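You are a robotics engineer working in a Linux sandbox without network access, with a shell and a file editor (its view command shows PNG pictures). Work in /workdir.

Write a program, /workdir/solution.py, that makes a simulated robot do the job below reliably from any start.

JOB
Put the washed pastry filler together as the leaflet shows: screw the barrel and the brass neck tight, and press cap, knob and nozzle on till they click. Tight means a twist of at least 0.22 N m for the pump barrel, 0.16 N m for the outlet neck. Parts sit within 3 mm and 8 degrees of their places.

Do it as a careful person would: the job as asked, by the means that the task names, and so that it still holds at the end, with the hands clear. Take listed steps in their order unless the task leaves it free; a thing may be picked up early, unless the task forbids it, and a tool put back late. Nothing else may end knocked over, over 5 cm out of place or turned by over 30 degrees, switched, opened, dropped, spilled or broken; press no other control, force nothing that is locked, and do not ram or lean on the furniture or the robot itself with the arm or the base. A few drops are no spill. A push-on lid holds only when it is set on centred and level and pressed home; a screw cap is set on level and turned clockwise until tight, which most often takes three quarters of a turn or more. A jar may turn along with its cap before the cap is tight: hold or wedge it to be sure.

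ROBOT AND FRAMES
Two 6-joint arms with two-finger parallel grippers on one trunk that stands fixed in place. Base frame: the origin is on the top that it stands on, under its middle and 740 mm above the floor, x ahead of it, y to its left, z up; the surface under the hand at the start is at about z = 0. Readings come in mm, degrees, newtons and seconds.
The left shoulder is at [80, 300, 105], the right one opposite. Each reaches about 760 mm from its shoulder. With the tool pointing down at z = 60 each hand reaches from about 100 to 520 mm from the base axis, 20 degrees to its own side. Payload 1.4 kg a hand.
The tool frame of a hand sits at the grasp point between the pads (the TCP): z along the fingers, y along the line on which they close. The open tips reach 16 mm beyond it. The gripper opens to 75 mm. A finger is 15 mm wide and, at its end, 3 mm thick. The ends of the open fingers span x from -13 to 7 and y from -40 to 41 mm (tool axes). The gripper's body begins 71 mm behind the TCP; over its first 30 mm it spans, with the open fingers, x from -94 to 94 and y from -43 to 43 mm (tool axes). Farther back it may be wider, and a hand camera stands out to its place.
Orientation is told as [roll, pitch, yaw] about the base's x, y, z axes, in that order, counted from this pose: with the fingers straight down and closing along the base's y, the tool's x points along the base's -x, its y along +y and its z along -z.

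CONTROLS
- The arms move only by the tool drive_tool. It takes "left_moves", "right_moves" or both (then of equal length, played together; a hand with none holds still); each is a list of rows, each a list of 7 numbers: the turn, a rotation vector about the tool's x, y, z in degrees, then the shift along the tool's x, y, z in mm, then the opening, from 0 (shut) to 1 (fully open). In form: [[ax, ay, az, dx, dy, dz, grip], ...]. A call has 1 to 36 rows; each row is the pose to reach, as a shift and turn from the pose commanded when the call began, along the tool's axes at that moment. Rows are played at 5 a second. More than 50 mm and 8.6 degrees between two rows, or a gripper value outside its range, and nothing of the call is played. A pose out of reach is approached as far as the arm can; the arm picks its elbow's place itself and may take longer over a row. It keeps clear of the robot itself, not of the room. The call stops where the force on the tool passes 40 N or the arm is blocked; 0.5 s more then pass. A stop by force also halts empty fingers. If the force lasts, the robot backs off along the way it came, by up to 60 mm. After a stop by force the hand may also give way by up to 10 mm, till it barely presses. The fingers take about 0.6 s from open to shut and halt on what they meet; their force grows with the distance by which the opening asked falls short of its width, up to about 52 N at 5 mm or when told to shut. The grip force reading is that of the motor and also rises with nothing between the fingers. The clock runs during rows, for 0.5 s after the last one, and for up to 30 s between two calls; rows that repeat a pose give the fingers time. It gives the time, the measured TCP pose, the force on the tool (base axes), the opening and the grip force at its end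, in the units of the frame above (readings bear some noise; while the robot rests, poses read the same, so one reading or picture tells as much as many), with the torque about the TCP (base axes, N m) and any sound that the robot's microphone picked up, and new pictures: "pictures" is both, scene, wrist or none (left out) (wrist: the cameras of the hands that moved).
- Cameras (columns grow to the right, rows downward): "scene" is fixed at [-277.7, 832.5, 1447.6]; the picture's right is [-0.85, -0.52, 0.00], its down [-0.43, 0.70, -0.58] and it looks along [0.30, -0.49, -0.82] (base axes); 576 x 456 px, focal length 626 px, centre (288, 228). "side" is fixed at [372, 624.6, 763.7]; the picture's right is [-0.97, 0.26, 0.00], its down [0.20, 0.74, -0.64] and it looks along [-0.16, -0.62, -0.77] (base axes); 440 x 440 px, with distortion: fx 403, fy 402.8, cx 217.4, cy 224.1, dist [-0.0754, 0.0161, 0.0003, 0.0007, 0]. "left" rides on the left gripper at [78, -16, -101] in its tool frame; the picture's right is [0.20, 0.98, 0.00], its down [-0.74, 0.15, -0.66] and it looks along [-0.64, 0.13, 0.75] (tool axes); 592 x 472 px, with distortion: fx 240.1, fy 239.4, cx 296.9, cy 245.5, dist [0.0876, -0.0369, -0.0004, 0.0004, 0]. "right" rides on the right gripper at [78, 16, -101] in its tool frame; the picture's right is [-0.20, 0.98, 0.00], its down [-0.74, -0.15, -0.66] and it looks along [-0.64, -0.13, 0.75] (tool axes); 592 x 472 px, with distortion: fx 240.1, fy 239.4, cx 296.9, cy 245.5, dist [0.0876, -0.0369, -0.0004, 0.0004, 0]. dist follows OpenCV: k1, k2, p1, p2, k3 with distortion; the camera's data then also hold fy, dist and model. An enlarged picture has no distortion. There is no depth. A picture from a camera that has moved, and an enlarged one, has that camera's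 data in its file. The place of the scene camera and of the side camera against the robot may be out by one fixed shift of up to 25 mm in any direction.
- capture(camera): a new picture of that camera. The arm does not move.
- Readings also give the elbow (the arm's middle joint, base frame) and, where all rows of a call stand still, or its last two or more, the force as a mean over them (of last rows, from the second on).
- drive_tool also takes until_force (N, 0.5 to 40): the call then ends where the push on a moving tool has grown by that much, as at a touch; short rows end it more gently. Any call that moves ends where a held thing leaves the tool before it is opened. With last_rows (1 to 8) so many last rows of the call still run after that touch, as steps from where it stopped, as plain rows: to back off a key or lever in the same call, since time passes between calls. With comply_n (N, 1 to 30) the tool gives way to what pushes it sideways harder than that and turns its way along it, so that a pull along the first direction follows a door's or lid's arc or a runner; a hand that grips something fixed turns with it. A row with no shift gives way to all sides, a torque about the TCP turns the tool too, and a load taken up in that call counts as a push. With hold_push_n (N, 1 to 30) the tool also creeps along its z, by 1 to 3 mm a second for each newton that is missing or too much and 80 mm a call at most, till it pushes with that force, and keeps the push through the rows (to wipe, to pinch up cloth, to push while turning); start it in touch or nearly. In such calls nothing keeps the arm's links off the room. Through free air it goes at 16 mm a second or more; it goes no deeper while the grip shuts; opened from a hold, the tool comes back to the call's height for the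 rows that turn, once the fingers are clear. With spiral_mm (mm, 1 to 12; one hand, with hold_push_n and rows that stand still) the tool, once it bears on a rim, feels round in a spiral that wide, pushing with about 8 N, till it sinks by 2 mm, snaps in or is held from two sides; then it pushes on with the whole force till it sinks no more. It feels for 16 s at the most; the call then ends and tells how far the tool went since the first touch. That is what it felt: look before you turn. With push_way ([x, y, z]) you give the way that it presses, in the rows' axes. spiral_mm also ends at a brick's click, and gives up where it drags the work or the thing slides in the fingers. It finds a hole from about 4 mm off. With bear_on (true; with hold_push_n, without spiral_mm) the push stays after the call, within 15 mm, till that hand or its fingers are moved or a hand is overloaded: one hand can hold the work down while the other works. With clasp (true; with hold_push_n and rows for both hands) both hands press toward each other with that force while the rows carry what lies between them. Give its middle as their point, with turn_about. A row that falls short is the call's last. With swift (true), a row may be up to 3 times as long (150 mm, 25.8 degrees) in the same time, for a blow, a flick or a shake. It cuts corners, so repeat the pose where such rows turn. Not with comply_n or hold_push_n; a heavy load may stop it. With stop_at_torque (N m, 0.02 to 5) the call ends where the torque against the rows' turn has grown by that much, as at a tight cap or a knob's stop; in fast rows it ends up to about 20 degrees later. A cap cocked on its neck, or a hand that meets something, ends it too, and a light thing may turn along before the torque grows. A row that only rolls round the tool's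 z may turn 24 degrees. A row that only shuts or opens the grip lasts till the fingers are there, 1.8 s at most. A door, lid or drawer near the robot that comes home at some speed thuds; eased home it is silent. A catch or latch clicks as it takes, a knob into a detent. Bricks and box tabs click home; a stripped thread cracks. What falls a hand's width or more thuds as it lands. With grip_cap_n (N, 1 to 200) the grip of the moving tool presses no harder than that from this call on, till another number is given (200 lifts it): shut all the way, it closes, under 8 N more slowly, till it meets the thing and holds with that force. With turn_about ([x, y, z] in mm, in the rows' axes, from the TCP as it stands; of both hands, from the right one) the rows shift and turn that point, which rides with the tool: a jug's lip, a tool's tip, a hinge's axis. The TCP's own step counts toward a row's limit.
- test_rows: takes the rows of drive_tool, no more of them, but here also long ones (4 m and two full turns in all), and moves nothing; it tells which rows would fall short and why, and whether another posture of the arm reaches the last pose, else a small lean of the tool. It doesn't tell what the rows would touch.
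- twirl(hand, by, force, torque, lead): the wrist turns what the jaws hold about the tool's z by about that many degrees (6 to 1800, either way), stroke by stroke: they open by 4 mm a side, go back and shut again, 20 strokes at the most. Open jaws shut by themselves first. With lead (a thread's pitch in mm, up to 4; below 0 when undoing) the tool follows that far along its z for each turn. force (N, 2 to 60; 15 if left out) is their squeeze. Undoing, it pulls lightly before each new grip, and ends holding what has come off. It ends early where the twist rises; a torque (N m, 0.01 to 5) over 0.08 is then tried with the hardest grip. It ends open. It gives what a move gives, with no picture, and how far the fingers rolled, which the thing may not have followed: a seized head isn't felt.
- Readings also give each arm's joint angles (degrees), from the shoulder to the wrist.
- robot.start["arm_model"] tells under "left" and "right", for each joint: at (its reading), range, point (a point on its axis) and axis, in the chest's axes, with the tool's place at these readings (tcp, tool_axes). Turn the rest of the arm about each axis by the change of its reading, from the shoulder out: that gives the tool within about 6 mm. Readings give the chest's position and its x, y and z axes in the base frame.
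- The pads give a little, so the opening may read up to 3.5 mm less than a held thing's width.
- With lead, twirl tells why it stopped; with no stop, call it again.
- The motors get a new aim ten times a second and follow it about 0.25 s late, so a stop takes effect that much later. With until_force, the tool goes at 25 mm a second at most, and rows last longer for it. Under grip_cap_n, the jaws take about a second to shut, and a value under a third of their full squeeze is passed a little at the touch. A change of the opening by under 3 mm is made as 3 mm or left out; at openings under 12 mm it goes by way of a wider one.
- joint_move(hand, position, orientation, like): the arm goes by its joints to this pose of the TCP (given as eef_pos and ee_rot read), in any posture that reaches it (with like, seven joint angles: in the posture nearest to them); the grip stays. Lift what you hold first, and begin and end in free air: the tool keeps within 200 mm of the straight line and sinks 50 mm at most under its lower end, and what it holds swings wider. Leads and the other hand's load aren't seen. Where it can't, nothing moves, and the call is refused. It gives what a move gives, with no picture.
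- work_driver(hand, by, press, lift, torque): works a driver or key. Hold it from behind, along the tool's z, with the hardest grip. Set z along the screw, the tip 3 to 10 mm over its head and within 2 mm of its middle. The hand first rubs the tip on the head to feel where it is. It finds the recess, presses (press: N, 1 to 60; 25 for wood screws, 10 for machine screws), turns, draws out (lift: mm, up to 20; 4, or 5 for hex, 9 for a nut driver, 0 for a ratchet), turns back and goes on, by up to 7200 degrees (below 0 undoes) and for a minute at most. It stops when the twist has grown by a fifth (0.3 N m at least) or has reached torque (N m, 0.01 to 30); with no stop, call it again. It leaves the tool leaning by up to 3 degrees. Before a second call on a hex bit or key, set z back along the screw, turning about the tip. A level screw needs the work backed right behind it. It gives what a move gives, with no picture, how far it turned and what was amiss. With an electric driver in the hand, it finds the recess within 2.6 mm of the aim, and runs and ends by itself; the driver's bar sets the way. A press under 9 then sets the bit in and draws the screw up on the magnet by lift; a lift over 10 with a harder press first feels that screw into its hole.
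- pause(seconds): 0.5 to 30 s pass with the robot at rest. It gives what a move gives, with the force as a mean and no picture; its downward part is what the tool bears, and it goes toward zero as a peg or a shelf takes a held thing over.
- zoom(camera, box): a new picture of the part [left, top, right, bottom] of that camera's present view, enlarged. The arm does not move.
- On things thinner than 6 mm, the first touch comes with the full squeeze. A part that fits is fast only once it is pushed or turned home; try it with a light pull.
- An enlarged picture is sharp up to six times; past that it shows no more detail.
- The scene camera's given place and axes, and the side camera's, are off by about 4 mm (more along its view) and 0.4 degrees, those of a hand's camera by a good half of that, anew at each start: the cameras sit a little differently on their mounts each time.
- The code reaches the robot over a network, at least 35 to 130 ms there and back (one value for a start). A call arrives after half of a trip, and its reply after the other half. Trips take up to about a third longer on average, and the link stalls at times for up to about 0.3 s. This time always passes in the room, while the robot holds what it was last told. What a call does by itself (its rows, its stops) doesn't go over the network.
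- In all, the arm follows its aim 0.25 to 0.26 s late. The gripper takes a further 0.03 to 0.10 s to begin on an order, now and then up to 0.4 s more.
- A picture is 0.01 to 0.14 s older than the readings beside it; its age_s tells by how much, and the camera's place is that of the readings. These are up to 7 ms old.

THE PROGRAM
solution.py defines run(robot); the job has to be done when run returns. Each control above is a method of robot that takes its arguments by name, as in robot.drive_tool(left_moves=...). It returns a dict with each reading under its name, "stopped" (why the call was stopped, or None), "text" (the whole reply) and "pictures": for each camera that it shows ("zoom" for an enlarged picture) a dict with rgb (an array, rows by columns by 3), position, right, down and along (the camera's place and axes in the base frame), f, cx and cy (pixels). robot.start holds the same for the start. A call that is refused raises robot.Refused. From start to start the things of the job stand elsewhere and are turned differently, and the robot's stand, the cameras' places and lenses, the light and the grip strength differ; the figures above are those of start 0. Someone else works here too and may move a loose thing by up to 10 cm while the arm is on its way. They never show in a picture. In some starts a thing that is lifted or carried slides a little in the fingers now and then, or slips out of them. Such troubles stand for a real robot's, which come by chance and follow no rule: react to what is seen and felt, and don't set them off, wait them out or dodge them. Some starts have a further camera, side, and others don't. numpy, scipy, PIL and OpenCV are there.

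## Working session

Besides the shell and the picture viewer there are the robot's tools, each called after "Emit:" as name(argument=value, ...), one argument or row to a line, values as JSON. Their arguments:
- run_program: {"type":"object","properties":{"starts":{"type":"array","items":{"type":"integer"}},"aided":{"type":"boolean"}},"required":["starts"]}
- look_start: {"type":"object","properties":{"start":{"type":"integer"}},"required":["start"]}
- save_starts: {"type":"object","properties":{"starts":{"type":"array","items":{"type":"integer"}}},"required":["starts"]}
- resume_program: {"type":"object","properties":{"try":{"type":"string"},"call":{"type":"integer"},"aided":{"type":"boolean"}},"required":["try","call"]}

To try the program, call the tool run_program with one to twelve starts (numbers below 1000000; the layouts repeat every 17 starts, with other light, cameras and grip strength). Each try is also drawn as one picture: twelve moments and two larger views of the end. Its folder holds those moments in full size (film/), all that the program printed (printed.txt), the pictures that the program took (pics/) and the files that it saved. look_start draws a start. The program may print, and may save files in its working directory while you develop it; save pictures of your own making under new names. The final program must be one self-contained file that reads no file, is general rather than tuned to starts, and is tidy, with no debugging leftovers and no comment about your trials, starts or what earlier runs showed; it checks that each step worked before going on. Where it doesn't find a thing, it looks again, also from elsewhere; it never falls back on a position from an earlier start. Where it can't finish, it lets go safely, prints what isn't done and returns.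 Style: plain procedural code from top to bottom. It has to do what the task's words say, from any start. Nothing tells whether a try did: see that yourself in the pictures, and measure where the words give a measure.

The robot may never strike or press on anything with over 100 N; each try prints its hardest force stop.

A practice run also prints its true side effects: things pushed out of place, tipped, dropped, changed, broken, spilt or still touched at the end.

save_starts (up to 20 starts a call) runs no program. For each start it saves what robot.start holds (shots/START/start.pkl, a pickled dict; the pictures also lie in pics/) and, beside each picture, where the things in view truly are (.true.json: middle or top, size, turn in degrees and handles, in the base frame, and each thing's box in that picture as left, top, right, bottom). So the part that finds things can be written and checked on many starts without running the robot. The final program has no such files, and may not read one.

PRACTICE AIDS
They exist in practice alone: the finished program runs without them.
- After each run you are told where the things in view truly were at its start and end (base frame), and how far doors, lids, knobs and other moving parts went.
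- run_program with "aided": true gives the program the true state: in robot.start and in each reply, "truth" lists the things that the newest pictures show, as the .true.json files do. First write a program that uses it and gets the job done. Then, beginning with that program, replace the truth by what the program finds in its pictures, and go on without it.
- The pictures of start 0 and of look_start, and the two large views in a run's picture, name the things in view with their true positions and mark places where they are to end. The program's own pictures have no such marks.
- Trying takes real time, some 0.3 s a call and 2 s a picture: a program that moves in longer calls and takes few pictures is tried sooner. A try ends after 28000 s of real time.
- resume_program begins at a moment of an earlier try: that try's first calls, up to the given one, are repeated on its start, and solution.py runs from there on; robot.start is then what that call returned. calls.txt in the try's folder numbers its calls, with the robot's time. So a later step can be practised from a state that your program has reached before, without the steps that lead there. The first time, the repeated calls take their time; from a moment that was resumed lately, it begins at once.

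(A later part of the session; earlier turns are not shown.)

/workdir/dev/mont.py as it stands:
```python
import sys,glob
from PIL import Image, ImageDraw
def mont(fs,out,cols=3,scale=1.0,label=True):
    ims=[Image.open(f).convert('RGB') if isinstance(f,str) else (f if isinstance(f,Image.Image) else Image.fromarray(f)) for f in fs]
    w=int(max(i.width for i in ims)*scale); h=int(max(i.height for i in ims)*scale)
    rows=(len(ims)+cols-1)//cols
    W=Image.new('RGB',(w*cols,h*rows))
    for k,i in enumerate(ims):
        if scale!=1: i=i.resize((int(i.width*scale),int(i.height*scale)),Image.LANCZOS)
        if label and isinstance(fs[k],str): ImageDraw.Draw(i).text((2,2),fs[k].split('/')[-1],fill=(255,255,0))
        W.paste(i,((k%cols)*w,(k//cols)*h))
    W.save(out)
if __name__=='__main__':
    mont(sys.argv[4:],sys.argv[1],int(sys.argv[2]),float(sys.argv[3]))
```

```bash
cd /workdir; cat runs/004_start0/printed.txt | cut -c1-400 | head -75; head -5 runs/004_start0/calls.txt
```

```text
/workdir/runs/004_start0 2 True
[0, 0, 0] -> [ 0.1 -0.1  0.1] [399.7 296.6 123.6] [-0.4, -0.5, 0.6] [0.6, -0.2, 0.2] [0.2, 24.6, 0.0, 74.8, 80.1, 89.6, 0.8] 0.8 0.53
time_s: 0.8
left_eef_pos: [399.7, 296.6, 123.6]
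left_ee_rot: [-0.4, -0.5, 0.6]
left_force: [0.6, -0.2, 0.2]
left_mean force: [0.33, -0.17, 0.1]
left_ft_torque: [-0.01, 0.01, 0.02]
left_finger_gap: 75.0
left_grip_force: 0.1
left_joint angles: [0.2, 24.6, 0.0, 74.8, 80.1, 89.6, 0.8]
left_elbow: [190.1, 298.8, 345.0]
right_eef_pos: [399.4, -296.4, 130.8]
right_ee_rot: [0.5, -0.5, -0.4]
right_force: [-0.4, 0.2, 0.5]
right_mean force: [-0.06, -0.17, 0.22]
right_ft_torque: [0.06, 0.01, -0.03]
right_finger_gap: 75.0
right_grip_force: 0.0
right_joint angles: [0.3, 24.8, 0.0, 72.9, 81.8, 89.5, 0.7]
right_elbow: [191.0, -298.9, 344.9]
left joints allow a turn about the tool's z of: [120.0, -120.0]
chest position: [-0.0, -0.0, 105.1]
chest axes: [[1.0, 0.0, 0.0], [0.0, 1.0, 0.0], [0.0, 0.0, 1.0]]
dict_keys(['stopped', 'text', 'time_s', 'left_eef_pos', 'left_ee_rot', 'left_force', 'left_mean force', 'left_ft_torque', 'left_finger_gap', 'left_grip_force', 'left_joint angles', 'left_elbow', 'right_eef_pos', 'right_ee_rot', 'right_force', 'right_mean force', 'right_ft_torque', 'right_finger_gap', 'right_grip_force', 'right_joint angles', 'right_elbow', "left joints allow a turn about the tool'
[0, 0, 50] -> [ 0.9  0.6 32.8] [400.6 297.2 156.4] [-0.4, -1.3, 0.6] [-1.7, -1.0, -0.1] [0.2, 25.2, 0.0, 66.3, 87.2, 89.6, 0.8] 1.7 0.66
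[0, 0, 0] -> [-1.4 -0.2 -0.5] [399.2 297.  155.9] [-0.4, -1.0, 0.6] [4.4, -0.5, 1.8] [0.2, 25.2, 0.0, 66.5, 87.3, 89.6, 0.8] 2.5 0.49
[0, 0, 0] -> [ 0.   0.  -0.1] [399.2 297.  155.8] [-0.4, -1.0, 0.6] [4.0, -0.6, 2.0] [0.2, 25.1, 0.0, 66.5, 87.3, 89.6, 0.8] 4.3 1.01
[1.5, 0, 0] -> [ 0.8 -0.2  0.3] [400.  296.8 156.1] [-0.4, -1.2, 0.6] [-5.8, -0.5, -3.3] [0.2, 25.2, 0.0, 66.3, 87.3, 89.6, 0.8] 5.0 0.5
[1.5, 0, 0] -> [0.8 0.  0.5] [400.8 296.8 156.6] [-0.4, -1.2, 0.6] [-6.4, -0.9, -2.8] [0.2, 25.4, 0.0, 65.9, 87.4, 89.6, 0.8] 5.8 0.96
[1.5, 0, 0] -> [ 1.7  0.1 -1. ] [402.5 296.9 155.6] [-0.4, -1.2, 0.6] [-6.1, 0.1, -2.9] [0.2, 25.9, 0.0, 65.5, 87.5, 89.6, 0.8] 6.5 0.47
[1.5, 0, 0] -> [ 0.5 -0.1 -0.5] [403.  296.8 155.1] [-0.4, -1.1, 0.6] [-5.5, -0.2, -2.7] [0.2, 26.0, 0.0, 65.3, 87.5, 89.6, 0.8] 7.3 0.54
[1.5, 0, 0] -> [ 1.8 -0.2 -0.1] [404.8 296.6 155. ] [-0.4, -1.2, 0.6] [-6.5, -0.4, -2.9] [0.2, 26.4, 0.0, 64.8, 87.5, 89.6, 0.8] 8.1 0.55
[1.5, 0, 0] -> [ 2.6  0.8 -0.2] [407.4 297.4 154.8] [-0.4, -1.4, 0.6] [-5.9, 0.3, -4.0] [0.1, 26.9, 0.0, 64.1, 87.6, 89.6, 0.8] 8.8 0.44
[1.5, 0, 0] -> [ 1.8 -0.2 -1.2] [409.2 297.2 153.6] [-0.4, -1.4, 0.6] [-5.6, 0.7, -2.5] [0.2, 27.3, 0.0, 63.7, 87.6, 89.6, 0.8] 9.8 0.55
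[-1.5, 0, 0] -> [-0.3 -0.1  0.4] [408.9 297.1 154. ] [-0.4, -1.4, 0.6] [3.2, 0.4, 1.3] [0.2, 27.3, 0.0, 63.7, 87.6, 89.6, 0.8] 10.6 0.46
[-1.5, 0, 0] -> [-1.8  0.1 -1.2] [407.1 297.2 152.8] [-0.4, -1.0, 0.6] [5.8, -0.6, 0.5] [0.2, 27.1, 0.0, 64.3, 87.6, 89.6, 0.8] 11.4 0.95
[-1.5, 0, 0] -> [-2.   0.1  0.6] [405.1 297.3 153.4] [-0.4, -1.0, 0.6] [6.0, -0.3, 1.6] [0.1, 26.6, 0.0, 64.9, 87.5, 89.6, 0.8] 12.2 0.46
[-1.5, 0, 0] -> [-2.4 -0.3  0.1] [402.7 297.  153.5] [-0.4, -0.8, 0.6] [6.1, 0.3, 3.7] [0.2, 26.3, 0.0, 65.4, 87.5, 89.6, 0.8] 13.0 0.44
[-1.5, 0, 0] -> [-0.3  0.2  0.1] [402.4 297.2 153.6] [-0.4, -0.7, 0.6] [1.8, 0.7, -0.8] [0.2, 26.3, 0.0, 65.4, 87.6, 89.6, 0.8] 13.7 0.44
[-1.5, 0, 0] -> [-0.7 -0.2  0.7] [401.7 297.  154.3] [-0.4, -0.8, 0.6] [6.4, -0.5, 1.9] [0.2, 26.0, 0.0, 65.6, 87.6, 89.6, 0.8] 14.5 0.47
[-1.5, 0, 0] -> [-2.1 -0.3  0.9] [399.6 296.7 155.2] [-0.4, -0.7, 0.6] [6.5, 0.4, 2.4] [0.2, 25.5, 0.0, 66.2, 87.6, 89.6, 0.8] 15.3 0.52
[0, 1.5, 0] -> [-0.7  1.2 -0.6] [398.9 297.9 154.6] [-0.4, -0.6, 0.7] [5.2, -1.0, 1.4] [0.0, 25.5, 0.0, 66.4, 87.6, 89.6, 0.8] 16.0 0.5
[0, 1.5, 0] -> [-0.8  2.  -0.2] [398.1 299.9 154.4] [-0.4, -0.5, 1.0] [1.1, -1.0, -1.2] [-0.3, 25.4, 0.0, 66.6, 87.5, 89.6, 0.7] 16.8 0.95
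[0, 1.5, 0] -> [-0.2  1.1 -0.2] [397.9 301.  154.2] [-0.4, -0.4, 1.1] [6.5, -1.6, 2.5] [-0.5, 25.4, 0.0, 66.7, 87.5, 89.6, 0.6] 17.6 0.47
[0, 1.5, 0] -> [-0.1  1.4  0.2] [397.8 302.4 154.4] [-0.4, -0.4, 1.1] [2.8, -0.2, 0.2] [-0.7, 25.4, 0.0, 66.6, 87.6, 89.6, 0.4] 18.3 0.56
[0, 1.5, 0] -> [ 0.3  0.8 -0.3] [398.1 303.2 154.1] [-0.4, -0.5, 1.1] [4.0, -1.1, 0.7] [-0.8, 25.4, 0.0, 66.7, 87.5, 89.6, 0.3] 19.1 0.53
[0, 1.5, 0] -> [-0.5  1.5 -0.1] [397.6 304.7 154. ] [-0.4, -0.4, 1.1] [5.0, -0.8, 2.5] [-1.0, 25.3, 0.0, 66.8, 87.5, 89.6, 0.1] 19.9 0.48
[0, 1.5, 0] -> [0.3 2.4 0.5] [397.9 307.1 154.5] [-0.4, -0.5, 1.1] [0.4, 0.0, -1.3] [-1.4, 25.3, 0.0, 66.6, 87.6, 89.6, -0.2] 20.6 0.45
[0, -1.5, 0] -> [ 0.1 -1.4 -0.1] [398.  305.7 154.4] [-0.4, -0.5, 0.9] [-0.5, -0.3, -1.3] [-1.2, 25.3, 0.0, 66.6, 87.5, 89.6, -0.2] 21.4 0.48
[0, -1.5, 0] -> [-0.3 -0.8 -0.2] [397.7 304.9 154.2] [-0.4, -0.4, 0.8] [6.5, 0.5, 3.0] [-1.0, 25.3, 0.0, 66.7, 87.5, 89.6, -0.2] 22.2 0.95
[0, -1.5, 0] -> [ 0.9 -1.3  1.1] [398.6 303.6 155.3] [-0.4, -0.7, 0.6] [2.4, 0.2, 0.7] [-0.8, 25.3, 0.0, 66.4, 87.6, 89.6, -0.2] 22.9 0.46
[0, -1.5, 0] -> [-0.6 -0.4 -1. ] [398.  303.2 154.3] [-0.4, -0.5, 0.5] [-1.5, 0.9, -0.9] [-0.7, 25.3, 0.0, 66.6, 87.5, 89.6, -0.2] 23.7 0.46
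[0, -1.5, 0] -> [ 0.3 -1.4  1. ] [398.3 301.8 155.3] [-0.4, -0.6, 0.3] [-1.9, 1.5, -2.1] [-0.5, 25.3, 0.0, 66.5, 87.6, 89.6, -0.2] 24.5 0.46
[0, -1.5, 0] -> [ 0.2 -2.  -0.2] [398.5 299.8 155.1] [-0.4, -0.6, 0.1] [-1.7, -0.2, -2.0] [-0.1, 25.3, 0.0, 66.5, 87.6, 89.6, -0.1] 25.2 0.45
[0, -1.5, 0] -> [-0.2 -1.7 -0.2] [398.3 298.1 154.9] [-0.4, -0.6, 0.0] [-2.5, -0.2, -2.1] [0.1, 25.3, 0.0, 66.5, 87.6, 89.6, 0.1] 26.0 0.48
[0, 0, 1.5] -> [ 0.3 -0.4  0.8] [398.6 297.7 155.7] [-0.4, -0.7, 0.1] [-1.5, -0.1, -2.4] [0.1, 25.3, 0.0, 66.3, 87.6, 89.6, 0.2] 26.8 0.45
[0, 0, 1.5] -> [0.1 0.1 0.4] [398.7 297.8 156.1] [-0.4, -0.8, 0.1] [-1.3, 0.5, -2.3] [0.1, 25.3, 0.0, 66.3, 87.6, 89.6, 0.2] 27.6 0.95
[0, 0, 1.5] -> [0.5 0.1 0.5] [399.2 297.9 156.6] [-0.4, -1.0, 0.1] [-1.9, 0.3, -3.6] [0.1, 25.3, 0.0, 66.1, 87.7, 89.6, 0.2] 28.4 0.5
[0, 0, 1.5] -> [ 0.  -0.2  0.3] [399.2 297.7 156.9] [-0.4, -1.0, 0.1] [4.4, 1.1, 2.7] [0.2, 25.3, 0.0, 66.1, 87.6, 89.6, 0.2] 29.1 0.5
[0, 0, 1.5] -> [-0.1  0.3  0.2] [399.1 298.  157.1] [-0.4, -1.1, 0.1] [5.8, 0.3, 0.8] [0.1, 25.2, 0.0, 66.1, 87.6, 89.6, 0.2] 29.9 0.47
[0, 0, 1.5] -> [-0.1  0.2  0.9] [399.  298.2 158. ] [-0.4, -1.1, 0.1] [2.0, 0.9, -0.8] [0.1, 25.1, 0.0, 66.1, 87.7, 89.6, 0.2] 30.7 0.54
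[0, 0, 1.5] -> [0.3 0.  0.6] [399.3 298.2 158.6] [-0.4, -1.3, 0.1] [3.3, 0.8, 0.0] [0.1, 25.0, 0.0, 66.0, 87.7, 89.6, 0.2] 31.6 0.57
[0, 0, -1.5] -> [-1.6  0.   0.6] [397.7 298.2 159.2] [-0.4, -1.3, 0.2] [6.3, 1.0, 1.2] [0.1, 24.6, 0.0, 66.4, 87.6, 89.6, 0.2] 32.4 0.49
[0, 0, -1.5] -> [-0.8  0.  -1.1] [396.9 298.2 158.1] [-0.4, -1.1, 0.1] [6.6, -0.1, 2.7] [0.1, 24.6, 0.0, 66.7, 87.5, 89.6, 0.2] 33.2 0.95
[0, 0, -1.5] -> [ 0.3 -0.3  0.2] [397.2 297.9 158.3] [-0.4, -1.1, 0.1] [-3.7, 0.6, -2.2] [0.1, 24.7, 0.0, 66.6, 87.6, 89.6, 0.2] 33.9 0.45
[0, 0, -1.5] -> [-0.4  0.6 -0.7] [396.8 298.5 157.6] [-0.4, -1.0, 0.2] [3.6, 0.3, 1.9] [0.1, 24.7, 0.0, 66.8, 87.5, 89.6, 0.2] 34.7 0.45
[0, 0, -1.5] -> [-0.2 -0.1 -1.6] [396.6 298.4 156. ] [-0.4, -0.9, 0.2] [2.3, -0.4, 2.4] [0.0, 24.7, 0.0, 67.2, 87.3, 89.6, 0.2] 35.5 0.45
[0, 0, -1.5] -> [ 0.3  0.  -1.5] [396.9 298.4 154.5] [-0.4, -0.8, 0.2] [2.5, 0.3, 1.3] [0.0, 24.7, 0.0, 67.5, 87.0, 89.6, 0.2] 36.2 0.45
[0, 0, -1.5] -> [-1.  -0.5 -3.1] [395.9 297.9 151.4] [-0.4, -0.5, 0.1] [5.1, 0.1, 2.9] [0.1, 24.6, 0.0, 68.3, 86.5, 89.6, 0.2] 37.0 0.5
left hand would fall short: row 1 (row 1: joint 4 at its end (1 is at the shoulder); short by 281.0 mm and 0.0 degrees; no clear posture reaches the last pose from here)
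{'stopped': None, 'text': 'left hand would fall short: row 1 (row 1: joint 4 at its end (1 is at the shoulder); short by 281.0 mm and 0.0 degrees; no clear posture reaches the last pose from here)', 'left hand would fall short': 'row 1 (row 1: joint 4 at its end (1 is at the shoulder); short by 281.0 mm and 0.0 degrees; no clear posture reaches the last pose from here)', 'pictures': {}}
1.0384125709533691
0.6342153549194336
0.6315724849700928 {'position': array([317. , 281.3, 250.7]), 'right': array([-0.2054,  0.9786, -0.0112]), 'down': array([0.7319, 0.1612, 0.6621]), 'along': array([ 0.6498,  0.1278, -0.7493]), 'f': 228.8, 'cx': 300.0, 'cy': 252.4, 'age_s': 0.027} dict_keys(['stopped', 'text', '0.95 times; it has an f, cx and cy of its own', 'pictures'])
1 0.8 s drive_tool
2 1.7 s drive_tool
3 2.5 s drive_tool
4 4.3 s drive_tool
5 5.0 s drive_tool
```

```bash
cd /workdir; cat > dev/kin.py <<'EOF'
import numpy as np
from scipy.spatial.transform import Rotation as Rot
R0=np.diag([-1.,1,-1])
JJ=[0,1,3,4,5,6]
def rotv(v):
    v=np.asarray(v,float); a=np.sqrt(v@v)
    if a<1e-12: return np.eye(3)
    x,y,z=v/a; K=np.array([[0,-z,y],[z,0,-x],[-y,x,0]])
    return np.eye(3)+np.sin(a)*K+(1-np.cos(a))*K@K
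def logr(R): return Rot.from_matrix(R).as_rotvec()
def mkT(R,p):
    T=np.eye(4); T[:3,:3]=R; T[:3,3]=p; return T
def inv(T): return mkT(T[:3,:3].T,-T[:3,:3].T@T[:3,3])
def arm(start,h):
    m=start['arm_model'][h]; c=np.array(start['chest position'])
    ax=np.array(m['axis'])[JJ]; ax/=np.linalg.norm(ax,axis=1)[:,None]
    u,_,v=np.linalg.svd(np.array(m['tool_axes']).T)
    return dict(at=np.array(m['at'])[JJ],rng=np.array(m['range'])[JJ],pt=np.array(m['point'])[JJ]+c,ax=ax,T0=mkT(u@v,np.array(m['tcp'])+c))
def fk(A,q,full=False):
    T=np.eye(4); P=[];X=[]
    for i in range(6):
        P.append(T[:3,:3]@A['pt'][i]+T[:3,3]); X.append(T[:3,:3]@A['ax'][i])
        R=rotv(A['ax'][i]*np.radians(q[i]-A['at'][i]))
        T=T@mkT(R,A['pt'][i]-R@A['pt'][i])
    T=T@A['T0']
    return (T,np.array(P),np.array(X)) if full else T
def ik(A,T,q0,n=40):
    q=np.array(q0,float)
    for _ in range(n):
        F,P,X=fk(A,q,True)
        e=np.r_[T[:3,3]-F[:3,3],200*logr(T[:3,:3]@F[:3,:3].T)]
        if e@e<1e-4: break
        J=np.r_[np.cross(X,F[:3,3]-P).T,200*X.T]
        d=np.degrees(np.linalg.solve(J.T@J+25*np.eye(6),J.T@e))
        d*=min(1,25/np.abs(d).max())
        q=np.clip(q+d,A['rng'][:,0]+1,A['rng'][:,1]-1)
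    return q,np.sqrt(e@e)
def pose(r,h):
    return mkT(Rot.from_euler('xyz',r[h+'_ee_rot'],degrees=True).as_matrix()@R0,r[h+'_eef_pos'])
def joints(r,h): return np.array(r[h+'_joint angles'])[JJ]
CAM={'left':([78,-16,-101],[.2,.98,0],[-.74,.15,-.66],[-.64,.13,.75]),'right':([78,16,-101],[-.2,.98,0],[-.74,-.15,-.66],[-.64,-.13,.75])}
def camT(p): return mkT(np.c_[p['right'],p['down'],p['along']],p['position'])
EOF
python3 -c "
import sys; sys.path.insert(0,'dev')
from kin import *
import pickle
np.set_printoptions(precision=4,suppress=True,linewidth=150)
for s in [0,1,2,13]:
    st=pickle.load(open(f'shots/{s}/start.pkl','rb'))
    for h in ['left','right']:
        A=arm(st,h)
        T,P,X=fk(A,[0,0,90,90,90,0],True)
        if s==0: print(P,X,T)
        p=st['pictures'][h]
        C=inv(fk(A,A['at']))@camT(p)
        print(s,h,C[:3,3],np.degrees(logr(C[:3,:3])),p['f'],p.get('fy'),p['cx'],p['cy'],p.get('dist'),p['rgb'].shape, st[h+'_eef_pos'],st['chest position'])
for s in range(17):
    st=pickle.load(open(f'shots/{s}/start.pkl','rb'))
    print(s,{c:(p['f'],p['rgb'].shape[:2]) for c,p in st['pictures'].items()},st['left_eef_pos'],st['right_eef_pos'])
"
```

```text
[[ 60.     300.      64.2   ]
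 [ 80.0002 299.9838 105.1   ]
 [ 79.9255 299.9458 369.108 ]
 [324.9981 299.9998 429.173 ]
 [364.4798 299.9677 355.1397]
 [324.9833 300.062  319.8691]] [[ 0.      0.     -1.    ]
 [ 0.      1.      0.    ]
 [ 0.      1.      0.    ]
 [ 0.      1.      0.    ]
 [ 1.     -0.      0.0001]
 [-0.0002 -0.0001  1.    ]] [[ -1.       0.       0.0001 280.9847]
 [  0.       1.       0.0001 299.9806]
 [ -0.0001   0.0001  -1.     188.8243]
 [  0.       0.       0.       1.    ]]
0 left [ 78.4324 -16.9245 -99.841 ] [-34.2038 -27.9696  74.6577] 240.1 239.4 296.9 245.5 [ 0.0876 -0.0369 -0.0004  0.0004  0.    ] (472, 592, 3) [399.6, 296.7, 123.5] [-0.0, -0.0, 105.1]
[[  60.     -300.       64.2   ]
 [  80.0002 -299.9908  105.1   ]
 [  79.9957 -299.9889  369.1281]
 [ 324.9726 -300.0268  429.0923]
 [ 364.4809 -300.0087  355.1727]
 [ 324.9964 -300.0088  319.7875]] [[ 0.      0.      1.    ]
 [ 0.      1.      0.    ]
 [ 0.      1.      0.    ]
 [ 0.      1.     -0.    ]
 [-1.      0.      0.    ]
 [-0.0001  0.     -1.    ]] [[  -1.        0.0001   -0.0001  280.9468]
 [   0.0001    1.        0.     -299.9571]
 [   0.0001    0.       -1.      188.8284]
 [   0.        0.        0.        1.    ]]
0 right [ 78.2301  16.5273 -99.9902] [-29.3682 -36.2827  96.7682] 240.1 239.4 296.9 245.5 [ 0.0876 -0.0369 -0.0004  0.0004  0.    ] (472, 592, 3) [399.3, -296.6, 130.8] [-0.0, -0.0, 105.1]
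1 left [ 78.8643 -17.2217 -99.7967] [-34.3296 -27.9924  74.7102] 240.1 239.4 296.9 245.5 [ 0.0876 -0.0369 -0.0004  0.0004  0.    ] (472, 592, 3) [193.5, 521.7, 134.6] [0.1, 0.1, 105.1]
1 right [  78.3721   16.6612 -100.1054] [-29.4984 -36.2768  96.8423] 240.1 239.4 296.9 245.5 [ 0.0876 -0.0369 -0.0004  0.0004  0.    ] (472, 592, 3) [399.2, -297.1, 130.9] [0.1, 0.1, 105.1]
2 left [  78.9158  -16.7892 -100.0286] [-34.3377 -28.0815  74.7619] 240.1 239.4 296.9 245.5 [ 0.0876 -0.0369 -0.0004  0.0004  0.    ] (472, 592, 3) [399.8, 296.8, 126.1] [0.2, 0.0, 105.0]
2 right [  78.3844   16.6051 -100.2615] [-29.5113 -36.3576  96.893 ] 240.1 239.4 296.9 245.5 [ 0.0876 -0.0369 -0.0004  0.0004  0.    ] (472, 592, 3) [396.9, -297.1, 131.6] [0.2, 0.0, 105.0]
13 left [ 77.0093 -16.314  -99.7915] [-34.3485 -27.9532  74.7208] 240.1 239.4 296.9 245.5 [ 0.0876 -0.0369 -0.0004  0.0004  0.    ] (472, 592, 3) [308.6, 296.4, 134.4] [0.0, -0.1, 105.1]
13 right [ 78.4616  16.0157 -99.9698] [-29.4954 -36.2583  96.8413] 240.1 239.4 296.9 245.5 [ 0.0876 -0.0369 -0.0004  0.0004  0.    ] (472, 592, 3) [399.6, -296.8, 130.8] [0.0, -0.1, 105.1]
0 {'scene': (626.4, (456, 576)), 'right': (240.1, (472, 592)), 'left': (240.1, (472, 592)), 'side': (403.0, (440, 440))} [399.6, 296.7, 123.5] [399.3, -296.6, 130.8]
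1 {'scene': (520.6, (456, 576)), 'right': (240.1, (472, 592)), 'left': (240.1, (472, 592)), 'side': (391.6, (440, 440))} [193.5, 521.7, 134.6] [399.2, -297.1, 130.9]
2 {'scene': (482.9, (456, 576)), 'right': (240.1, (472, 592)), 'left': (240.1, (472, 592)), 'side': (548.5, (440, 440))} [399.8, 296.8, 126.1] [396.9, -297.1, 131.6]
3 {'scene': (559.0, (456, 576)), 'right': (240.1, (472, 592)), 'left': (240.1, (472, 592)), 'side': (548.5, (440, 440))} [399.1, 296.5, 134.9] [399.5, -297.2, 130.6]
4 {'scene': (626.4, (456, 576)), 'right': (240.1, (472, 592)), 'left': (240.1, (472, 592)), 'side': (378.4, (440, 440))} [399.9, 296.3, 108.9] [399.8, -297.0, 130.7]
5 {'scene': (620.0, (456, 576)), 'right': (240.1, (472, 592)), 'left': (240.1, (472, 592)), 'side': (548.5, (440, 440))} [399.1, 296.2, 131.5] [399.9, -296.9, 131.0]
6 {'scene': (626.4, (456, 576)), 'right': (240.1, (472, 592)), 'left': (240.1, (472, 592)), 'side': (548.5, (440, 440))} [399.2, 296.8, 120.6] [173.2, -530.1, 128.6]
7 {'scene': (546.0, (456, 576)), 'right': (240.1, (472, 592)), 'left': (240.1, (472, 592)), 'side': (388.8, (440, 440))} [399.2, 296.4, 122.8] [399.1, -297.1, 130.6]
8 {'scene': (626.4, (456, 576)), 'right': (240.1, (472, 592)), 'left': (240.1, (472, 592)), 'side': (416.7, (440, 440))} [399.9, 296.3, 129.5] [399.6, -296.8, 130.4]
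9 {'scene': (626.4, (456, 576)), 'right': (240.1, (472, 592)), 'left': (240.1, (472, 592)), 'side': (387.1, (440, 440))} [399.5, 296.8, 134.8] [397.6, -296.9, 131.8]
10 {'scene': (504.1, (456, 576)), 'right': (240.1, (472, 592)), 'left': (240.1, (472, 592)), 'side': (489.7, (440, 440))} [399.9, 296.0, 110.8] [400.0, -296.8, 130.6]
11 {'scene': (484.2, (456, 576)), 'right': (240.1, (472, 592)), 'left': (240.1, (472, 592)), 'side': (412.4, (440, 440))} [399.7, 296.7, 129.9] [389.3, -218.5, 130.6]
12 {'scene': (517.9, (456, 576)), 'right': (240.1, (472, 592)), 'left': (240.1, (472, 592)), 'side': (516.0, (440, 440))} [399.9, 296.6, 130.5] [399.9, -297.1, 130.7]
13 {'scene': (521.8, (456, 576)), 'right': (240.1, (472, 592)), 'left': (240.1, (472, 592)), 'side': (368.6, (440, 440))} [308.6, 296.4, 134.4] [399.6, -296.8, 130.8]
14 {'scene': (582.7, (456, 576)), 'right': (240.1, (472, 592)), 'left': (240.1, (472, 592)), 'side': (393.7, (440, 440))} [308.9, 296.6, 136.1] [397.0, -297.0, 131.8]
15 {'scene': (626.4, (456, 576)), 'right': (240.1, (472, 592)), 'left': (240.1, (472, 592)), 'side': (548.5, (440, 440))} [399.7, 296.4, 130.3] [400.0, -297.0, 130.6]
16 {'scene': (626.4, (456, 576)), 'right': (240.1, (472, 592)), 'left': (240.1, (472, 592)), 'side': (452.6, (440, 440))} [399.6, 296.5, 121.3] [399.4, -296.8, 130.6]
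```

```bash
cd /workdir; cat > dev/mv.py <<'EOF'
from kin import *
import pickle,time
def rows_for(Tc,Ts,g):
    out=[]
    for T in Ts:
        D=inv(Tc)@T
        out.append([*np.degrees(logr(D[:3,:3])),*D[:3,3],g])
    return [[float(v) for v in r] for r in out]
def jpath(A,q0,q1,step=40,ang=7.5):
    n=1
    while True:
        Ts=[fk(A,q0+(q1-q0)*i/n) for i in range(n+1)]
        if all(np.linalg.norm(a[:3,3]-b[:3,3])<step and np.degrees(np.linalg.norm(logr(a[:3,:3].T@b[:3,:3])))<ang for a,b in zip(Ts,Ts[1:])): return Ts[1:]
        n+=1
def lookq(A,C,target,q0,rng,dist=(180,300),n=3000,zmin=150):
    for _ in range(n):
        q=np.array([rng.uniform(-80,80),rng.uniform(-30,60),rng.uniform(25,130),rng.uniform(20,86),rng.uniform(45,135),rng.uniform(-110,110)])
        T,P,X=fk(A,q,True); K=T@C
        d=K[:3,:3].T@(target-K[:3,3])
        if not dist[0]<np.linalg.norm(d)<dist[1] or d[2]<0: continue
        if abs(d[0]/d[2])>.45 or not -.65<d[1]/d[2]<-.2: continue
        pts=np.array([[0,0,16,1],[-94,60,-71,1],[-94,-60,-71,1],[94,0,-90,1]])@T.T
        if pts[:,2].min()<zmin or pts[:,0].max()>500 or pts[:,0].min()<130: continue
        return q
EOF
cat > solution.py <<'EOF'
import sys; sys.path.insert(0,'/workdir/dev')
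from mv import *
def run(robot):
    r=robot.start; rng=np.random.default_rng(1)
    log=[dict(r=r)]
    truth={t['name']:t for t in r['truth']}
    for h,b in [('left','hopper board'),('right','pump board')]:
        A=arm(robot.start,h); C=inv(fk(A,A['at']))@camT(robot.start['pictures'][h])
        qc=A['at'].copy(); Tc=fk(A,qc)
        def go(q1,**k):
            nonlocal qc,Tc,r
            Ts=jpath(A,qc,q1)
            while Ts:
                part,Ts=Ts[:34],Ts[34:]
                r=robot.drive_tool(**{h+'_moves':rows_for(Tc,part+[part[-1]],1)},**(k if not Ts else {}))
                Tc=part[-1]
            qc=q1
        B=np.array(truth['pastry filler base']['centre']); D=np.array(truth[b]['centre'])
        for i in range(22):
            tg=B+(D-B)*[0,.5,0.3,1][i%4]
            while True:
                q=lookq(A,C,tg,qc,rng,n=100000)
                if all(T[2,3]>150 and T[0,3]<500 for T in jpath(A,qc,q)[2:]): break
            go(q,pictures='wrist')
            E=inv(Tc)@pose(r,h)
            print(h,np.round(q),np.round(joints(r,h)-q,1),np.round(pose(r,h)[:3,3]-Tc[:3,3],1),r['stopped'],r['time_s'])
            log.append(dict(h=h,q=q,r=r))
        go(np.array([-50,0,90,80,90,0.]))
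    pickle.dump(log,open('log.pkl','wb'))
EOF
```

```text
(no output)
```

Emit:
run_program(
  starts=[0,3,11],
  aided=true,
)

```text
start 0: the program ran to its end; ended at 166 s after 46 calls; force stops 0; side effects: none; picture: runs/005_start0/film.png
truly, at the start (base frame, mm): valve ball middle [255.0, 234.0, 27.0], turned -92.0 degrees; valve ball middle [257.0, 284.0, 27.0], turned -92.0 degrees; valve cage middle [185.0, 364.0, 23.0], turned -89.0 degrees; hopper middle [394.0, 216.0, 56.0], turned -1.0 degrees; hopper cover middle [406.0, 347.0, 27.0], turned -149.0 degrees; gasket middle [316.0, 242.0, 23.0], turned -92.0 degrees; piston middle [379.0, -319.0, 70.0], turned 170.0 degrees; drip collar middle [173.0, -266.0, 7.0], turned -135.0 degrees; pump barrel middle [479.0, -165.0, 20.0], turned 5.0 degrees; barrel cap middle [255.0, -250.0, 20.0], turned 90.0 degrees; plunger knob middle [358.0, -120.0, 17.0], turned 75.0 degrees; outlet neck middle [226.0, -130.0, 16.0], turned 156.0 degrees; nozzle middle [303.0, -182.0, 21.0], turned 136.0 degrees; hopper board middle [343.0, 301.0, 12.0], turned -92.0 degrees; pump board middle [340.0, -255.0, 11.0], turned -90.0 degrees; pastry filler base middle [345.0, 15.0, 25.0], turned -90.0 degrees
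truly, at the end (base frame, mm): valve ball middle [255.0, 234.0, 27.0], turned -92.0 degrees; valve ball middle [257.0, 284.0, 27.0], turned -92.0 degrees; valve cage middle [185.0, 364.0, 23.0], turned -89.0 degrees; hopper middle [394.0, 216.0, 56.0], turned -1.0 degrees; hopper cover middle [406.0, 347.0, 27.0], turned -149.0 degrees; gasket middle [316.0, 242.0, 23.0], turned -92.0 degrees; piston middle [379.0, -319.0, 70.0], turned 170.0 degrees; drip collar middle [173.0, -266.0, 7.0], turned -135.0 degrees; pump barrel middle [479.0, -165.0, 20.0], turned 5.0 degrees; barrel cap middle [255.0, -250.0, 20.0], turned 90.0 degrees; plunger knob middle [358.0, -120.0, 17.0], turned 75.0 degrees; outlet neck middle [226.0, -130.0, 16.0], turned 156.0 degrees; nozzle middle [303.0, -182.0, 21.0], turned 136.0 degrees; hopper board middle [343.0, 301.0, 12.0], turned -92.0 degrees; pump board middle [340.0, -255.0, 11.0], turned -90.0 degrees
 31.   0.  95.  69.  90. -46.] [-0.   0.3 -0.3 -0.1 -0.3  0.8] [ 0.6 -1.9 -0.4] None 66.1
left [ 29. -24. 118.  63. 123.  64.] [ 0.1  0.2 -0.3  0.6 -0.4 -1. ] [-2.3 -0.1 -0.6] None 70.2
left [52. -1. 93. 54. 95. 27.] [-0.  -0.1 -0.2  0.7  0.5  0.8] [-0.4  2.2  0.3] None 73.0
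left [ 28.  15.  72.  81.  98. -38.] [-0.1 -0.4  0.6 -0.9 -0.5  0.9] [-0.1 -2.  -1.2] None 75.4
right [ 59.  -1.  94.  71. 118.  44.] [-0.4  0.2 -0.   0.4 -1.  -0.8] [-1.3 -1.6 -1.7] None 85.9
right [ 42. -12.  98.  75.  82. -49.] [-0.  -0.1  0.1 -0.7  0.6  0.6] [ 2.4 -0.1  0.5] None 89.2
right [ 36.  11.  82.  81.  67. -36.] [-0.  -0.3  0.3 -0.6  0.8 -0.6] [ 2.9 -1.1 -0.6] None 90.8
right [ 14. -17. 110.  69.  96.  97.] [-0.1  0.2  0.1  0.3 -0.5 -1. ] [-2.1  0.8 -1.6] None 96.1
right [ 71.  27.  71.  68. 132. -19.] [ 0.  -0.5  0.6  0.3 -0.6  0.7] [-2.8 -2.3 -1.9] None 101.7
right [ 58. -26. 118.  53. 103.  -6.] [-0.1  0.2  0.2  0.5  0.6 -0.6] [ 0.5 -3.6 -2.7] None 103.7
right [ 10.  10.  92.  80.  54. 109.] [ 0.2 -0.1  0.1 -0.5  0.9 -0.6] [ 0.5 -0.5 -1.2] None 109.7
right [ 30. -13. 105.  73. 114.  70.] [-0.4  0.  -0.1  0.5 -0.8  0.5] [-1.9  0.1 -0.5] None 113.1
right [ 32.  11.  81.  72.  54. -50.] [ 0.1 -0.3  0.2  0.3  0.8  0.8] [-1.4 -3.2 -0.5] None 117.8
right [  4.  -3.  99.  70.  70. -11.] [ 0.4 -0.2  0.4  0.2 -0.3 -0.5] [-2.6  1.9 -1.2] None 120.6
right [ 52.   7.  88.  58. 101.  47.] [ 0.1  0.1 -0.   0.4 -0.8 -0.8] [-3.3  0.1 -0.8] None 122.8
right [-14. -21. 122.  49.  54.  -2.] [ 0.7 -0.  -0.1  0.3  1.4  1.3] [-0.7  1.  -1.5] None 125.5
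right [ 36. -18. 130.  20.  87.  95.] [ 0.1 -0.1 -0.2  0.8 -0.4 -0.8] [-3.2  0.3 -0.8] None 128.1
right [26.  8. 78. 82. 94. 46.] [ 0.1 -0.3  0.1 -0.5 -0.6  0.5] [1.  3.1 1.3] None 130.7
right [ 35.  -7.  99.  64.  80. -39.] [0.1 0.  0.  0.6 0.6 0.9] [-1.5 -2.2 -0.9] None 134.3
right [-15.   8.  87.  74.  76.  63.] [ 0.  -0.3  0.5 -0.7  0.5 -0.7] [-0.  -1.9 -1.1] None 139.5
right [27. 26. 65. 73. 64. 57.] [-0.  -0.5  0.7  0.1  0.7  0.5] [-1.1 -2.6 -1.2] None 142.1
right [ 21. -20. 116.  54.  77. -92.] [ 0.1  0.1 -0.2  0.8 -0.4  0.7] [-3.   0.6 -1.1] None 147.3
right [ 29.   1.  93.  59.  75. -85.] [ 0.   0.1 -0.2 -0.7  0.5 -0.2] [3.8 0.9 1.9] None 148.9
right [-17.   9.  84.  82.  77. -31.] [ 0.3  0.1 -0.1 -0.5 -0.1 -0.4] [ 3.   0.7 -0. ] None 152.5
right [ 56.  -6. 104.  50. 107.  49.] [ 0.2  0.5 -0.3  0.8 -0.5 -0.5] [-3.1 -0.2 -2.6] None 155.8
right [ 27. -21. 112.  61.  72. -93.] [ 0.   0.  -0.1 -0.3  0.4  0.8] [ 1.6 -0.7  1.4] None 160.0

start 3: the program ran to its end; ended at 156 s after 46 calls; force stops 0; side effects: none; picture: runs/005_start3/film.png
truly, at the start (base frame, mm): valve ball middle [265.0, 204.0, 27.0], turned -91.0 degrees; valve ball middle [266.0, 254.0, 27.0], turned -91.0 degrees; valve cage middle [313.0, 277.0, 35.0], turned 78.0 degrees; hopper middle [412.0, 204.0, 56.0], turned -117.0 degrees; hopper cover middle [411.0, 354.0, 27.0], turned 151.0 degrees; gasket middle [325.0, 213.0, 23.0], turned -91.0 degrees; piston middle [457.0, -182.0, 70.0], turned 178.0 degrees; drip collar middle [250.0, -373.0, 15.0], turned -76.0 degrees; pump barrel middle [387.0, -151.0, 32.0], turned 109.0 degrees; barrel cap middle [213.0, -281.0, 17.0], turned 16.0 degrees; plunger knob middle [411.0, -329.0, 25.0], turned -33.0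 degrees; outlet neck middle [213.0, -123.0, 16.0], turned -20.0 degrees; nozzle middle [440.0, -235.0, 23.0], turned -104.0 degrees; hopper board middle [351.0, 273.0, 12.0], turned -91.0 degrees; pump board middle [340.0, -255.0, 11.0], turned -90.0 degrees; pastry filler base middle [345.0, 15.0, 25.0], turned -90.0 degrees
truly, at the end (base frame, mm): valve ball middle [265.0, 204.0, 27.0], turned -91.0 degrees; valve ball middle [266.0, 254.0, 27.0], turned -91.0 degrees; valve cage middle [313.0, 277.0, 35.0], turned 78.0 degrees; hopper middle [412.0, 204.0, 56.0], turned -117.0 degrees; hopper cover middle [411.0, 354.0, 27.0], turned 151.0 degrees; gasket middle [325.0, 213.0, 23.0], turned -91.0 degrees; piston middle [457.0, -182.0, 70.0], turned 178.0 degrees; drip collar middle [250.0, -373.0, 15.0], turned -76.0 degrees; pump barrel middle [387.0, -151.0, 32.0], turned 109.0 degrees; barrel cap middle [213.0, -281.0, 17.0], turned 16.0 degrees; plunger knob middle [411.0, -329.0, 25.0], turned -33.0 degrees; outlet neck middle [213.0, -123.0, 16.0], turned -20.0 degrees; nozzle middle [440.0, -235.0, 23.0], turned -104.0 degrees; hopper board middle [351.0, 273.0, 12.0], turned -91.0 degrees; pump board middle [340.0, -255.0, 11.0], turned -90.0 degrees
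left [  50.  -18.  117.   49.   99. -105.] [-0.2 -0.  -0.2  0.8 -0.9  0.7] [-2.2  0.8 -1.1] None 61.7
left [-10. -27. 116.  63.  84.  93.] [-0.1 -0.   0.  -0.4  0.4 -0.9] [ 1.   1.5 -0.2] None 69.6
left [ 50.  -2.  93.  66. 100.  33.] [-0.2 -0.5  0.5 -0.7 -0.6  0.6] [-0.5 -1.4  0.2] None 73.6
left [ 12.  -7. 102.  81.  81.  46.] [ 0.2  0.3 -0.4 -0.3  0.6 -0.5] [ 2.9  1.1 -0.2] None 76.3
right [37. 22. 64. 84. 86. 19.] [-0.1  0.1  0.3 -0.5  0.2 -0.7] [ 2.  -0.3 -1.8] None 81.2
right [  2. -17. 115.  58.  65.  48.] [-0.1  0.3 -0.1  0.6  0.7 -0.5] [-1.4 -2.  -2.1] None 83.9
right [  2.  -9. 118.  49.  55. 102.] [ 0.  -0.2  0.1  0.4  0.8 -0.4] [-1.2 -1.1 -1.7] None 86.8
right [-16. -12. 113.  71.  51.   2.] [ 0.1  0.1  0.2 -0.6  0.7  0.9] [ 1.6 -1.  -1.7] None 89.8
right [ 32.   3. 104.  41.  66.  66.] [-0.  -0.1  0.2  0.6 -0.6 -0.8] [-3.7 -0.7 -1.5] None 92.4
right [41. 11. 74. 84. 96. -9.] [-0.  -0.1  0.  -0.5 -0.7  0.5] [0.  2.9 0. ] None 96.0
right [ 43. -29. 121.  51.  72. -28.] [-0.1  0.2 -0.1  0.9  0.6  0.5] [-0.8 -3.  -1.7] None 98.1
right [  4. -17. 109.  69.  88. -75.] [ 0.1 -0.2  0.3 -0.6 -0.4  0.5] [ 1.1  1.7 -0.3] None 100.6
right [ 73.  33.  60.  85. 130. -62.] [-0.  -0.4  0.4 -0.8 -0.9 -0.7] [-0.7  1.6 -0.9] None 104.1
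right [ 41. -13. 110.  55. 106. -42.] [-0.   0.3 -0.3  1.   0.6 -0.4] [-0.4 -3.2 -0. ] None 107.4
right [ 24.  -6. 101.  72.  84.  54.] [ 0.1 -0.   0.  -0.3  0.9 -0.5] [ 2.  -1.2 -0.6] None 111.5
right [-25. -11. 112.  83.  46. -28.] [ 0.1 -0.2  0.1 -0.7  1.1  1.3] [ 0.8 -2.  -1.6] None 114.3
right [ 65.  29.  54.  82. 112. -44.] [-0.  -0.6  0.8  0.1 -0.8  0.4] [-2.8 -2.2 -1.1] None 119.1
right [  8.  -4. 108.  81.  63. 109.] [-0.   0.2 -0.1  0.2  0.8 -0.8] [-0.7 -1.7 -1.3] None 126.1
right [42.  4. 89. 79. 99. 17.] [-0.1 -0.1  0.2  0.2 -0.5  0.6] [-2.2  0.1 -0.6] None 131.0
right [  0. -28. 118.  68.  80. -96.] [ 0.1 -0.1 -0.   0.5  0.7  1. ] [-3.  -1.8 -0.2] None 134.1
right [ 24. -11. 113.  39.  57. -59.] [ 0.1  0.1 -0.1  1.1  0.9 -0.7] [-1.4 -2.5 -2.4] None 136.2
right [14.  9. 80. 80. 79. 26.] [ 0.  -0.3  0.3 -0.8 -0.7 -0.7] [1.1 1.9 0.5] None 140.2
right [ 32. -12. 116.  38.  93.  83.] [-0.1 -0.  -0.   0.9 -0.7 -0.8] [-3.8 -0.8 -1.9] None 142.9
right [-15.   2.  97.  68.  74.  69.] [ 0.1 -0.2  0.1 -0.8  0.9  0.5] [ 2.7 -2.3 -0.3] None 145.2
right [52. -1. 93. 54. 95. 27.] [-0.   0.1 -0.   0.8 -0.5  0.5] [-3.1 -1.1 -2. ] None 149.5
right [ 28.  15.  72.  81.  98. -38.] [ 0.   0.  -0.3 -0.2 -0.3  0.7] [0.4 1.8 0.8] None 152.0

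start 11: the program ran to its end; ended at 154 s after 46 calls; force stops 0; side effects: none; picture: runs/005_start11/film.png
truly, at the start (base frame, mm): valve ball middle [255.0, 210.0, 27.0], turned -90.0 degrees; valve ball middle [255.0, 260.0, 27.0], turned -90.0 degrees; valve cage middle [289.0, 443.0, 10.0], turned -14.0 degrees; hopper middle [410.0, 245.0, 56.0], turned -90.0 degrees; hopper cover middle [391.0, 363.0, 27.0], turned -81.0 degrees; gasket middle [315.0, 220.0, 23.0], turned -90.0 degrees; piston middle [400.0, -334.0, 70.0], turned 127.0 degrees; drip collar middle [162.0, -356.0, 7.0], turned -130.0 degrees; pump barrel middle [333.0, -312.0, 32.0], turned -116.0 degrees; barrel cap middle [255.0, -250.0, 20.0], turned 90.0 degrees; plunger knob middle [354.0, -170.0, 25.0], turned -135.0 degrees; outlet neck middle [223.0, -128.0, 16.0], turned 157.0 degrees; nozzle middle [454.0, -256.0, 21.0], turned 60.0 degrees; hopper board middle [340.0, 280.0, 12.0], turned -90.0 degrees; pump board middle [340.0, -255.0, 11.0], turned -90.0 degrees; pastry filler base middle [345.0, 15.0, 25.0], turned -90.0 degrees
truly, at the end (base frame, mm): valve ball middle [255.0, 210.0, 27.0], turned -90.0 degrees; valve ball middle [255.0, 260.0, 27.0], turned -90.0 degrees; valve cage middle [289.0, 443.0, 10.0], turned -14.0 degrees; hopper middle [410.0, 245.0, 56.0], turned -90.0 degrees; hopper cover middle [391.0, 363.0, 27.0], turned -81.0 degrees; gasket middle [315.0, 220.0, 23.0], turned -90.0 degrees; piston middle [400.0, -334.0, 70.0], turned 127.0 degrees; drip collar middle [162.0, -356.0, 7.0], turned -130.0 degrees; pump barrel middle [333.0, -312.0, 32.0], turned -116.0 degrees; barrel cap middle [255.0, -250.0, 20.0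], turned 90.0 degrees; plunger knob middle [354.0, -170.0, 25.0], turned -135.0 degrees; outlet neck middle [223.0, -128.0, 16.0], turned 157.0 degrees; nozzle middle [454.0, -256.0, 21.0], turned 60.0 degrees; hopper board middle [340.0, 280.0, 12.0], turned -90.0 degrees; pump board middle [340.0, -255.0, 11.0], turned -90.0 degrees
41. -13. 110.  55. 106. -42.] [-0.1  0.1 -0.   0.8  0.3  0.6] [-2.1  2.7 -1.3] None 61.1
left [  4. -20. 107.  82. 101.  64.] [-0.   0.2 -0.  -0.4  0.4 -0.9] [ 1.4  0.9 -0.5] None 65.9
left [ 50. -22. 120.  41.  94. -25.] [-0.2 -0.2  0.1  0.6  0.1  0.6] [-0.9  2.8 -1.2] None 70.3
left [22.  4. 88. 74. 78.  0.] [-0.  -0.3  0.4 -0.9  0.4 -0.9] [ 2.3  1.3 -0.9] None 72.8
right [48. 13. 72. 71. 92. -0.] [-0.2 -0.3  0.7  0.2 -0.8  0.4] [-2.7 -1.6 -2.8] None 79.4
right [ 12.  -7. 105.  57.  69.  30.] [-0.1  0.3 -0.2  0.9  0.7 -0.9] [-1.2 -3.4 -2.2] None 82.2
right [ 70.  17.  75.  78. 124.  31.] [ 0.2 -0.3  0.3 -0.6 -1.  -0.4] [-2.8  2.4 -0.9] None 85.0
right [-15.   2.  97.  68.  74.  69.] [ 0.2 -0.1  0.1  0.3  1.  -0.5] [-2.1 -1.3 -1.9] None 89.3
right [52. -1. 93. 54. 95. 27.] [ 0.3 -0.1  0.6  0.1 -0.5  0.8] [-4.4  0.3 -3.2] None 93.6
right [ 28.  15.  72.  81.  98. -38.] [-0.1 -0.3  0.2 -0.7 -0.6  0.7] [0.7 1.7 0.3] None 96.0
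right [16.  4. 94. 81. 73. 91.] [-0.   0.3 -0.1 -0.1  0.5 -0.8] [ 0.6 -1.4 -2. ] None 101.1
right [-12.   2.  92.  84.  77.  52.] [ 0.4  0.1 -0.4  0.2 -0.3  1.5] [2.  3.3 2. ] None 102.7
right [ 23.  -6. 111.  51.  61.  52.] [ 0.1  0.   0.1  0.7  1.  -0.3] [-1.5 -2.3 -3.1] None 105.1
right [ 22.  -5. 103.  55.  85. 100.] [-0.2 -0.4  0.7 -0.8 -0.8 -0.9] [-1.2  0.7  0.2] None 107.6
right [ 10.   1. 104.  47.  59.  46.] [ 0.1 -0.5  0.2  0.5  1.   0.9] [-1.5 -1.3 -0. ] None 109.9
right [-11. -14. 112.  60.  57. -98.] [ 0.1  0.1 -0.1 -0.5  0.6  0.9] [ 1.7 -1.8 -0.2] None 114.4
right [ 55.  17.  72.  79.  86. -59.] [-0.1 -0.2  0.5 -0.8 -0.7 -0.7] [-0.2  2.4 -0.7] None 117.3
right [  54.    1.   96.   75.  102. -102.] [-0.   0.3 -0.2  0.5 -0.7  0.9] [-2.6 -0.2 -1.5] None 119.5
right [ 14.  -8. 105.  78.  50. -79.] [-0.1  0.4 -0.2 -0.2  0.7 -0.9] [ 3.5 -1.6 -1.1] None 122.6
right [-31.  -9. 107.  79.  51. -35.] [-0.1 -0.2  0.4 -0.6  0.6 -0.8] [ 0.2 -2.6 -1.8] None 125.8
right [ 48.   8.  86.  62.  97. -46.] [-0.2  0.2 -0.4  0.7 -1.1  0.5] [-2.6  0.3 -1.7] None 129.6
right [ 56. -12. 105.  67. 115.  -8.] [-0.   0.7 -0.6 -0.4 -0.9 -0.9] [ 1.3  4.8 -0.4] None 131.5
right [ 64. -20. 123.  42. 109. -79.] [-0.   0.3 -0.1  0.4  0.7  0.9] [ 0.9 -2.3 -1.6] None 134.3
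right [ 11.  10.  84.  86.  80. -54.] [ 0.1  0.1 -0.2 -0.5  0.6 -0.6] [ 3.6 -1.1 -0.1] None 137.8
right [30. -1. 99. 61. 72. 77.] [-0.   0.2 -0.2  0.6  0.5 -1. ] [-0.6 -2.3 -2. ] None 142.0
right [  42.  -28.  119.   62.   90. -101.] [-0.1  0.1  0.1 -0.5 -0.5  0.8] [0.5 1.6 0. ] None 148.1
```

```bash
cd /workdir; ls -la --time-style=full-iso runs/*/log.pkl runs/*/solution.py
```

```text
-rw-r--r-- 1 agent agent      384 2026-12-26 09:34:11.450918234 +0000 runs/002_start1/solution.py
-rw-r--r-- 1 agent agent      862 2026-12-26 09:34:59.870346777 +0000 runs/003_start1/solution.py
-rw-r--r-- 1 agent agent     1661 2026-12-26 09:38:19.656061344 +0000 runs/004_start0/solution.py
-rw-r--r-- 1 agent agent 40140808 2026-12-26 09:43:51.475215447 +0000 runs/005_start0/log.pkl
-rw-r--r-- 1 agent agent     1305 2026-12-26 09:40:56.749802636 +0000 runs/005_start0/solution.py
-rw-r--r-- 1 agent agent 40140825 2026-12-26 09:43:41.111215009 +0000 runs/005_start11/log.pkl
-rw-r--r-- 1 agent agent     1305 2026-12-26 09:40:56.280661701 +0000 runs/005_start11/solution.py
-rw-r--r-- 1 agent agent 40140828 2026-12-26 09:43:42.671215075 +0000 runs/005_start3/log.pkl
-rw-r--r-- 1 agent agent     1305 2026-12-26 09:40:56.523031904 +0000 runs/005_start3/solution.py
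```

```bash
cd /workdir; df -h . | tail -1; python3 dev/mont.py /tmp/a.png 3 1 runs/005_start3/pics/{001_left,002_left,003_left,004_left,005_left,024_right,025_right,026_right,027_right}.png || ls runs/005_start3/pics
```

```text
/dev/vda        252G  1.6G   80G   2% /
000_left.json
000_left.png
000_right.json
000_right.png
000_scene.json
000_scene.png
000_side.json
000_side.png
001_left.json
001_left.png
002_left.json
002_left.png
004_left.json
004_left.png
006_left.json
006_left.png
007_left.json
007_left.png
009_left.json
009_left.png
010_left.json
010_left.png
012_left.json
012_left.png
013_left.json
013_left.png
015_left.json
015_left.png
016_left.json
016_left.png
018_left.json
018_left.png
019_left.json
019_left.png
021_left.json
021_left.png
022_left.json
022_left.png
023_left.json
023_left.png
025_left.json
025_left.png
026_left.json
026_left.png
028_left.json
028_left.png
030_left.json
030_left.png
032_left.json
032_left.png
033_left.json
033_left.png
036_right.json
036_right.png
037_right.json
037_right.png
039_right.json
039_right.png
040_right.json
040_right.png
042_right.json
042_right.png
043_right.json
043_right.png
045_right.json
045_right.png
046_right.json
046_right.png
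047_right.json
047_right.png
049_right.json
049_right.png
050_right.json
050_right.png
052_right.json
052_right.png
053_right.json
053_right.png
055_right.json
055_right.png
057_right.json
057_right.png
058_right.json
058_right.png
060_right.json
060_right.png
061_right.json
061_right.png
062_right.json
062_right.png
064_right.json
064_right.png
065_right.json
065_right.png
066_right.json
066_right.pngTraceback (most recent call last):
  File "/workdir/dev/mont.py", line 14, in <module>
    mont(sys.argv[4:],sys.argv[1],int(sys.argv[2]),float(sys.argv[3]))
    ~~~~^^^^^^^^^^^^^^^^^^^^^^^^^^^^^^^^^^^^^^^^^^^^^^^^^^^^^^^^^^^^^^
  File "/workdir/dev/mont.py", line 4, in mont
    ims=[Image.open(f).convert('RGB') if isinstance(f,str) else (f if isinstance(f,Image.Image) else Image.fromarray(f)) for f in fs]
         ~~~~~~~~~~^^^
    fp = builtins.open(filename, "rb")
FileNotFoundError: [Errno 2] No such file or directory: 'runs/005_start3/pics/003_left.png'
```

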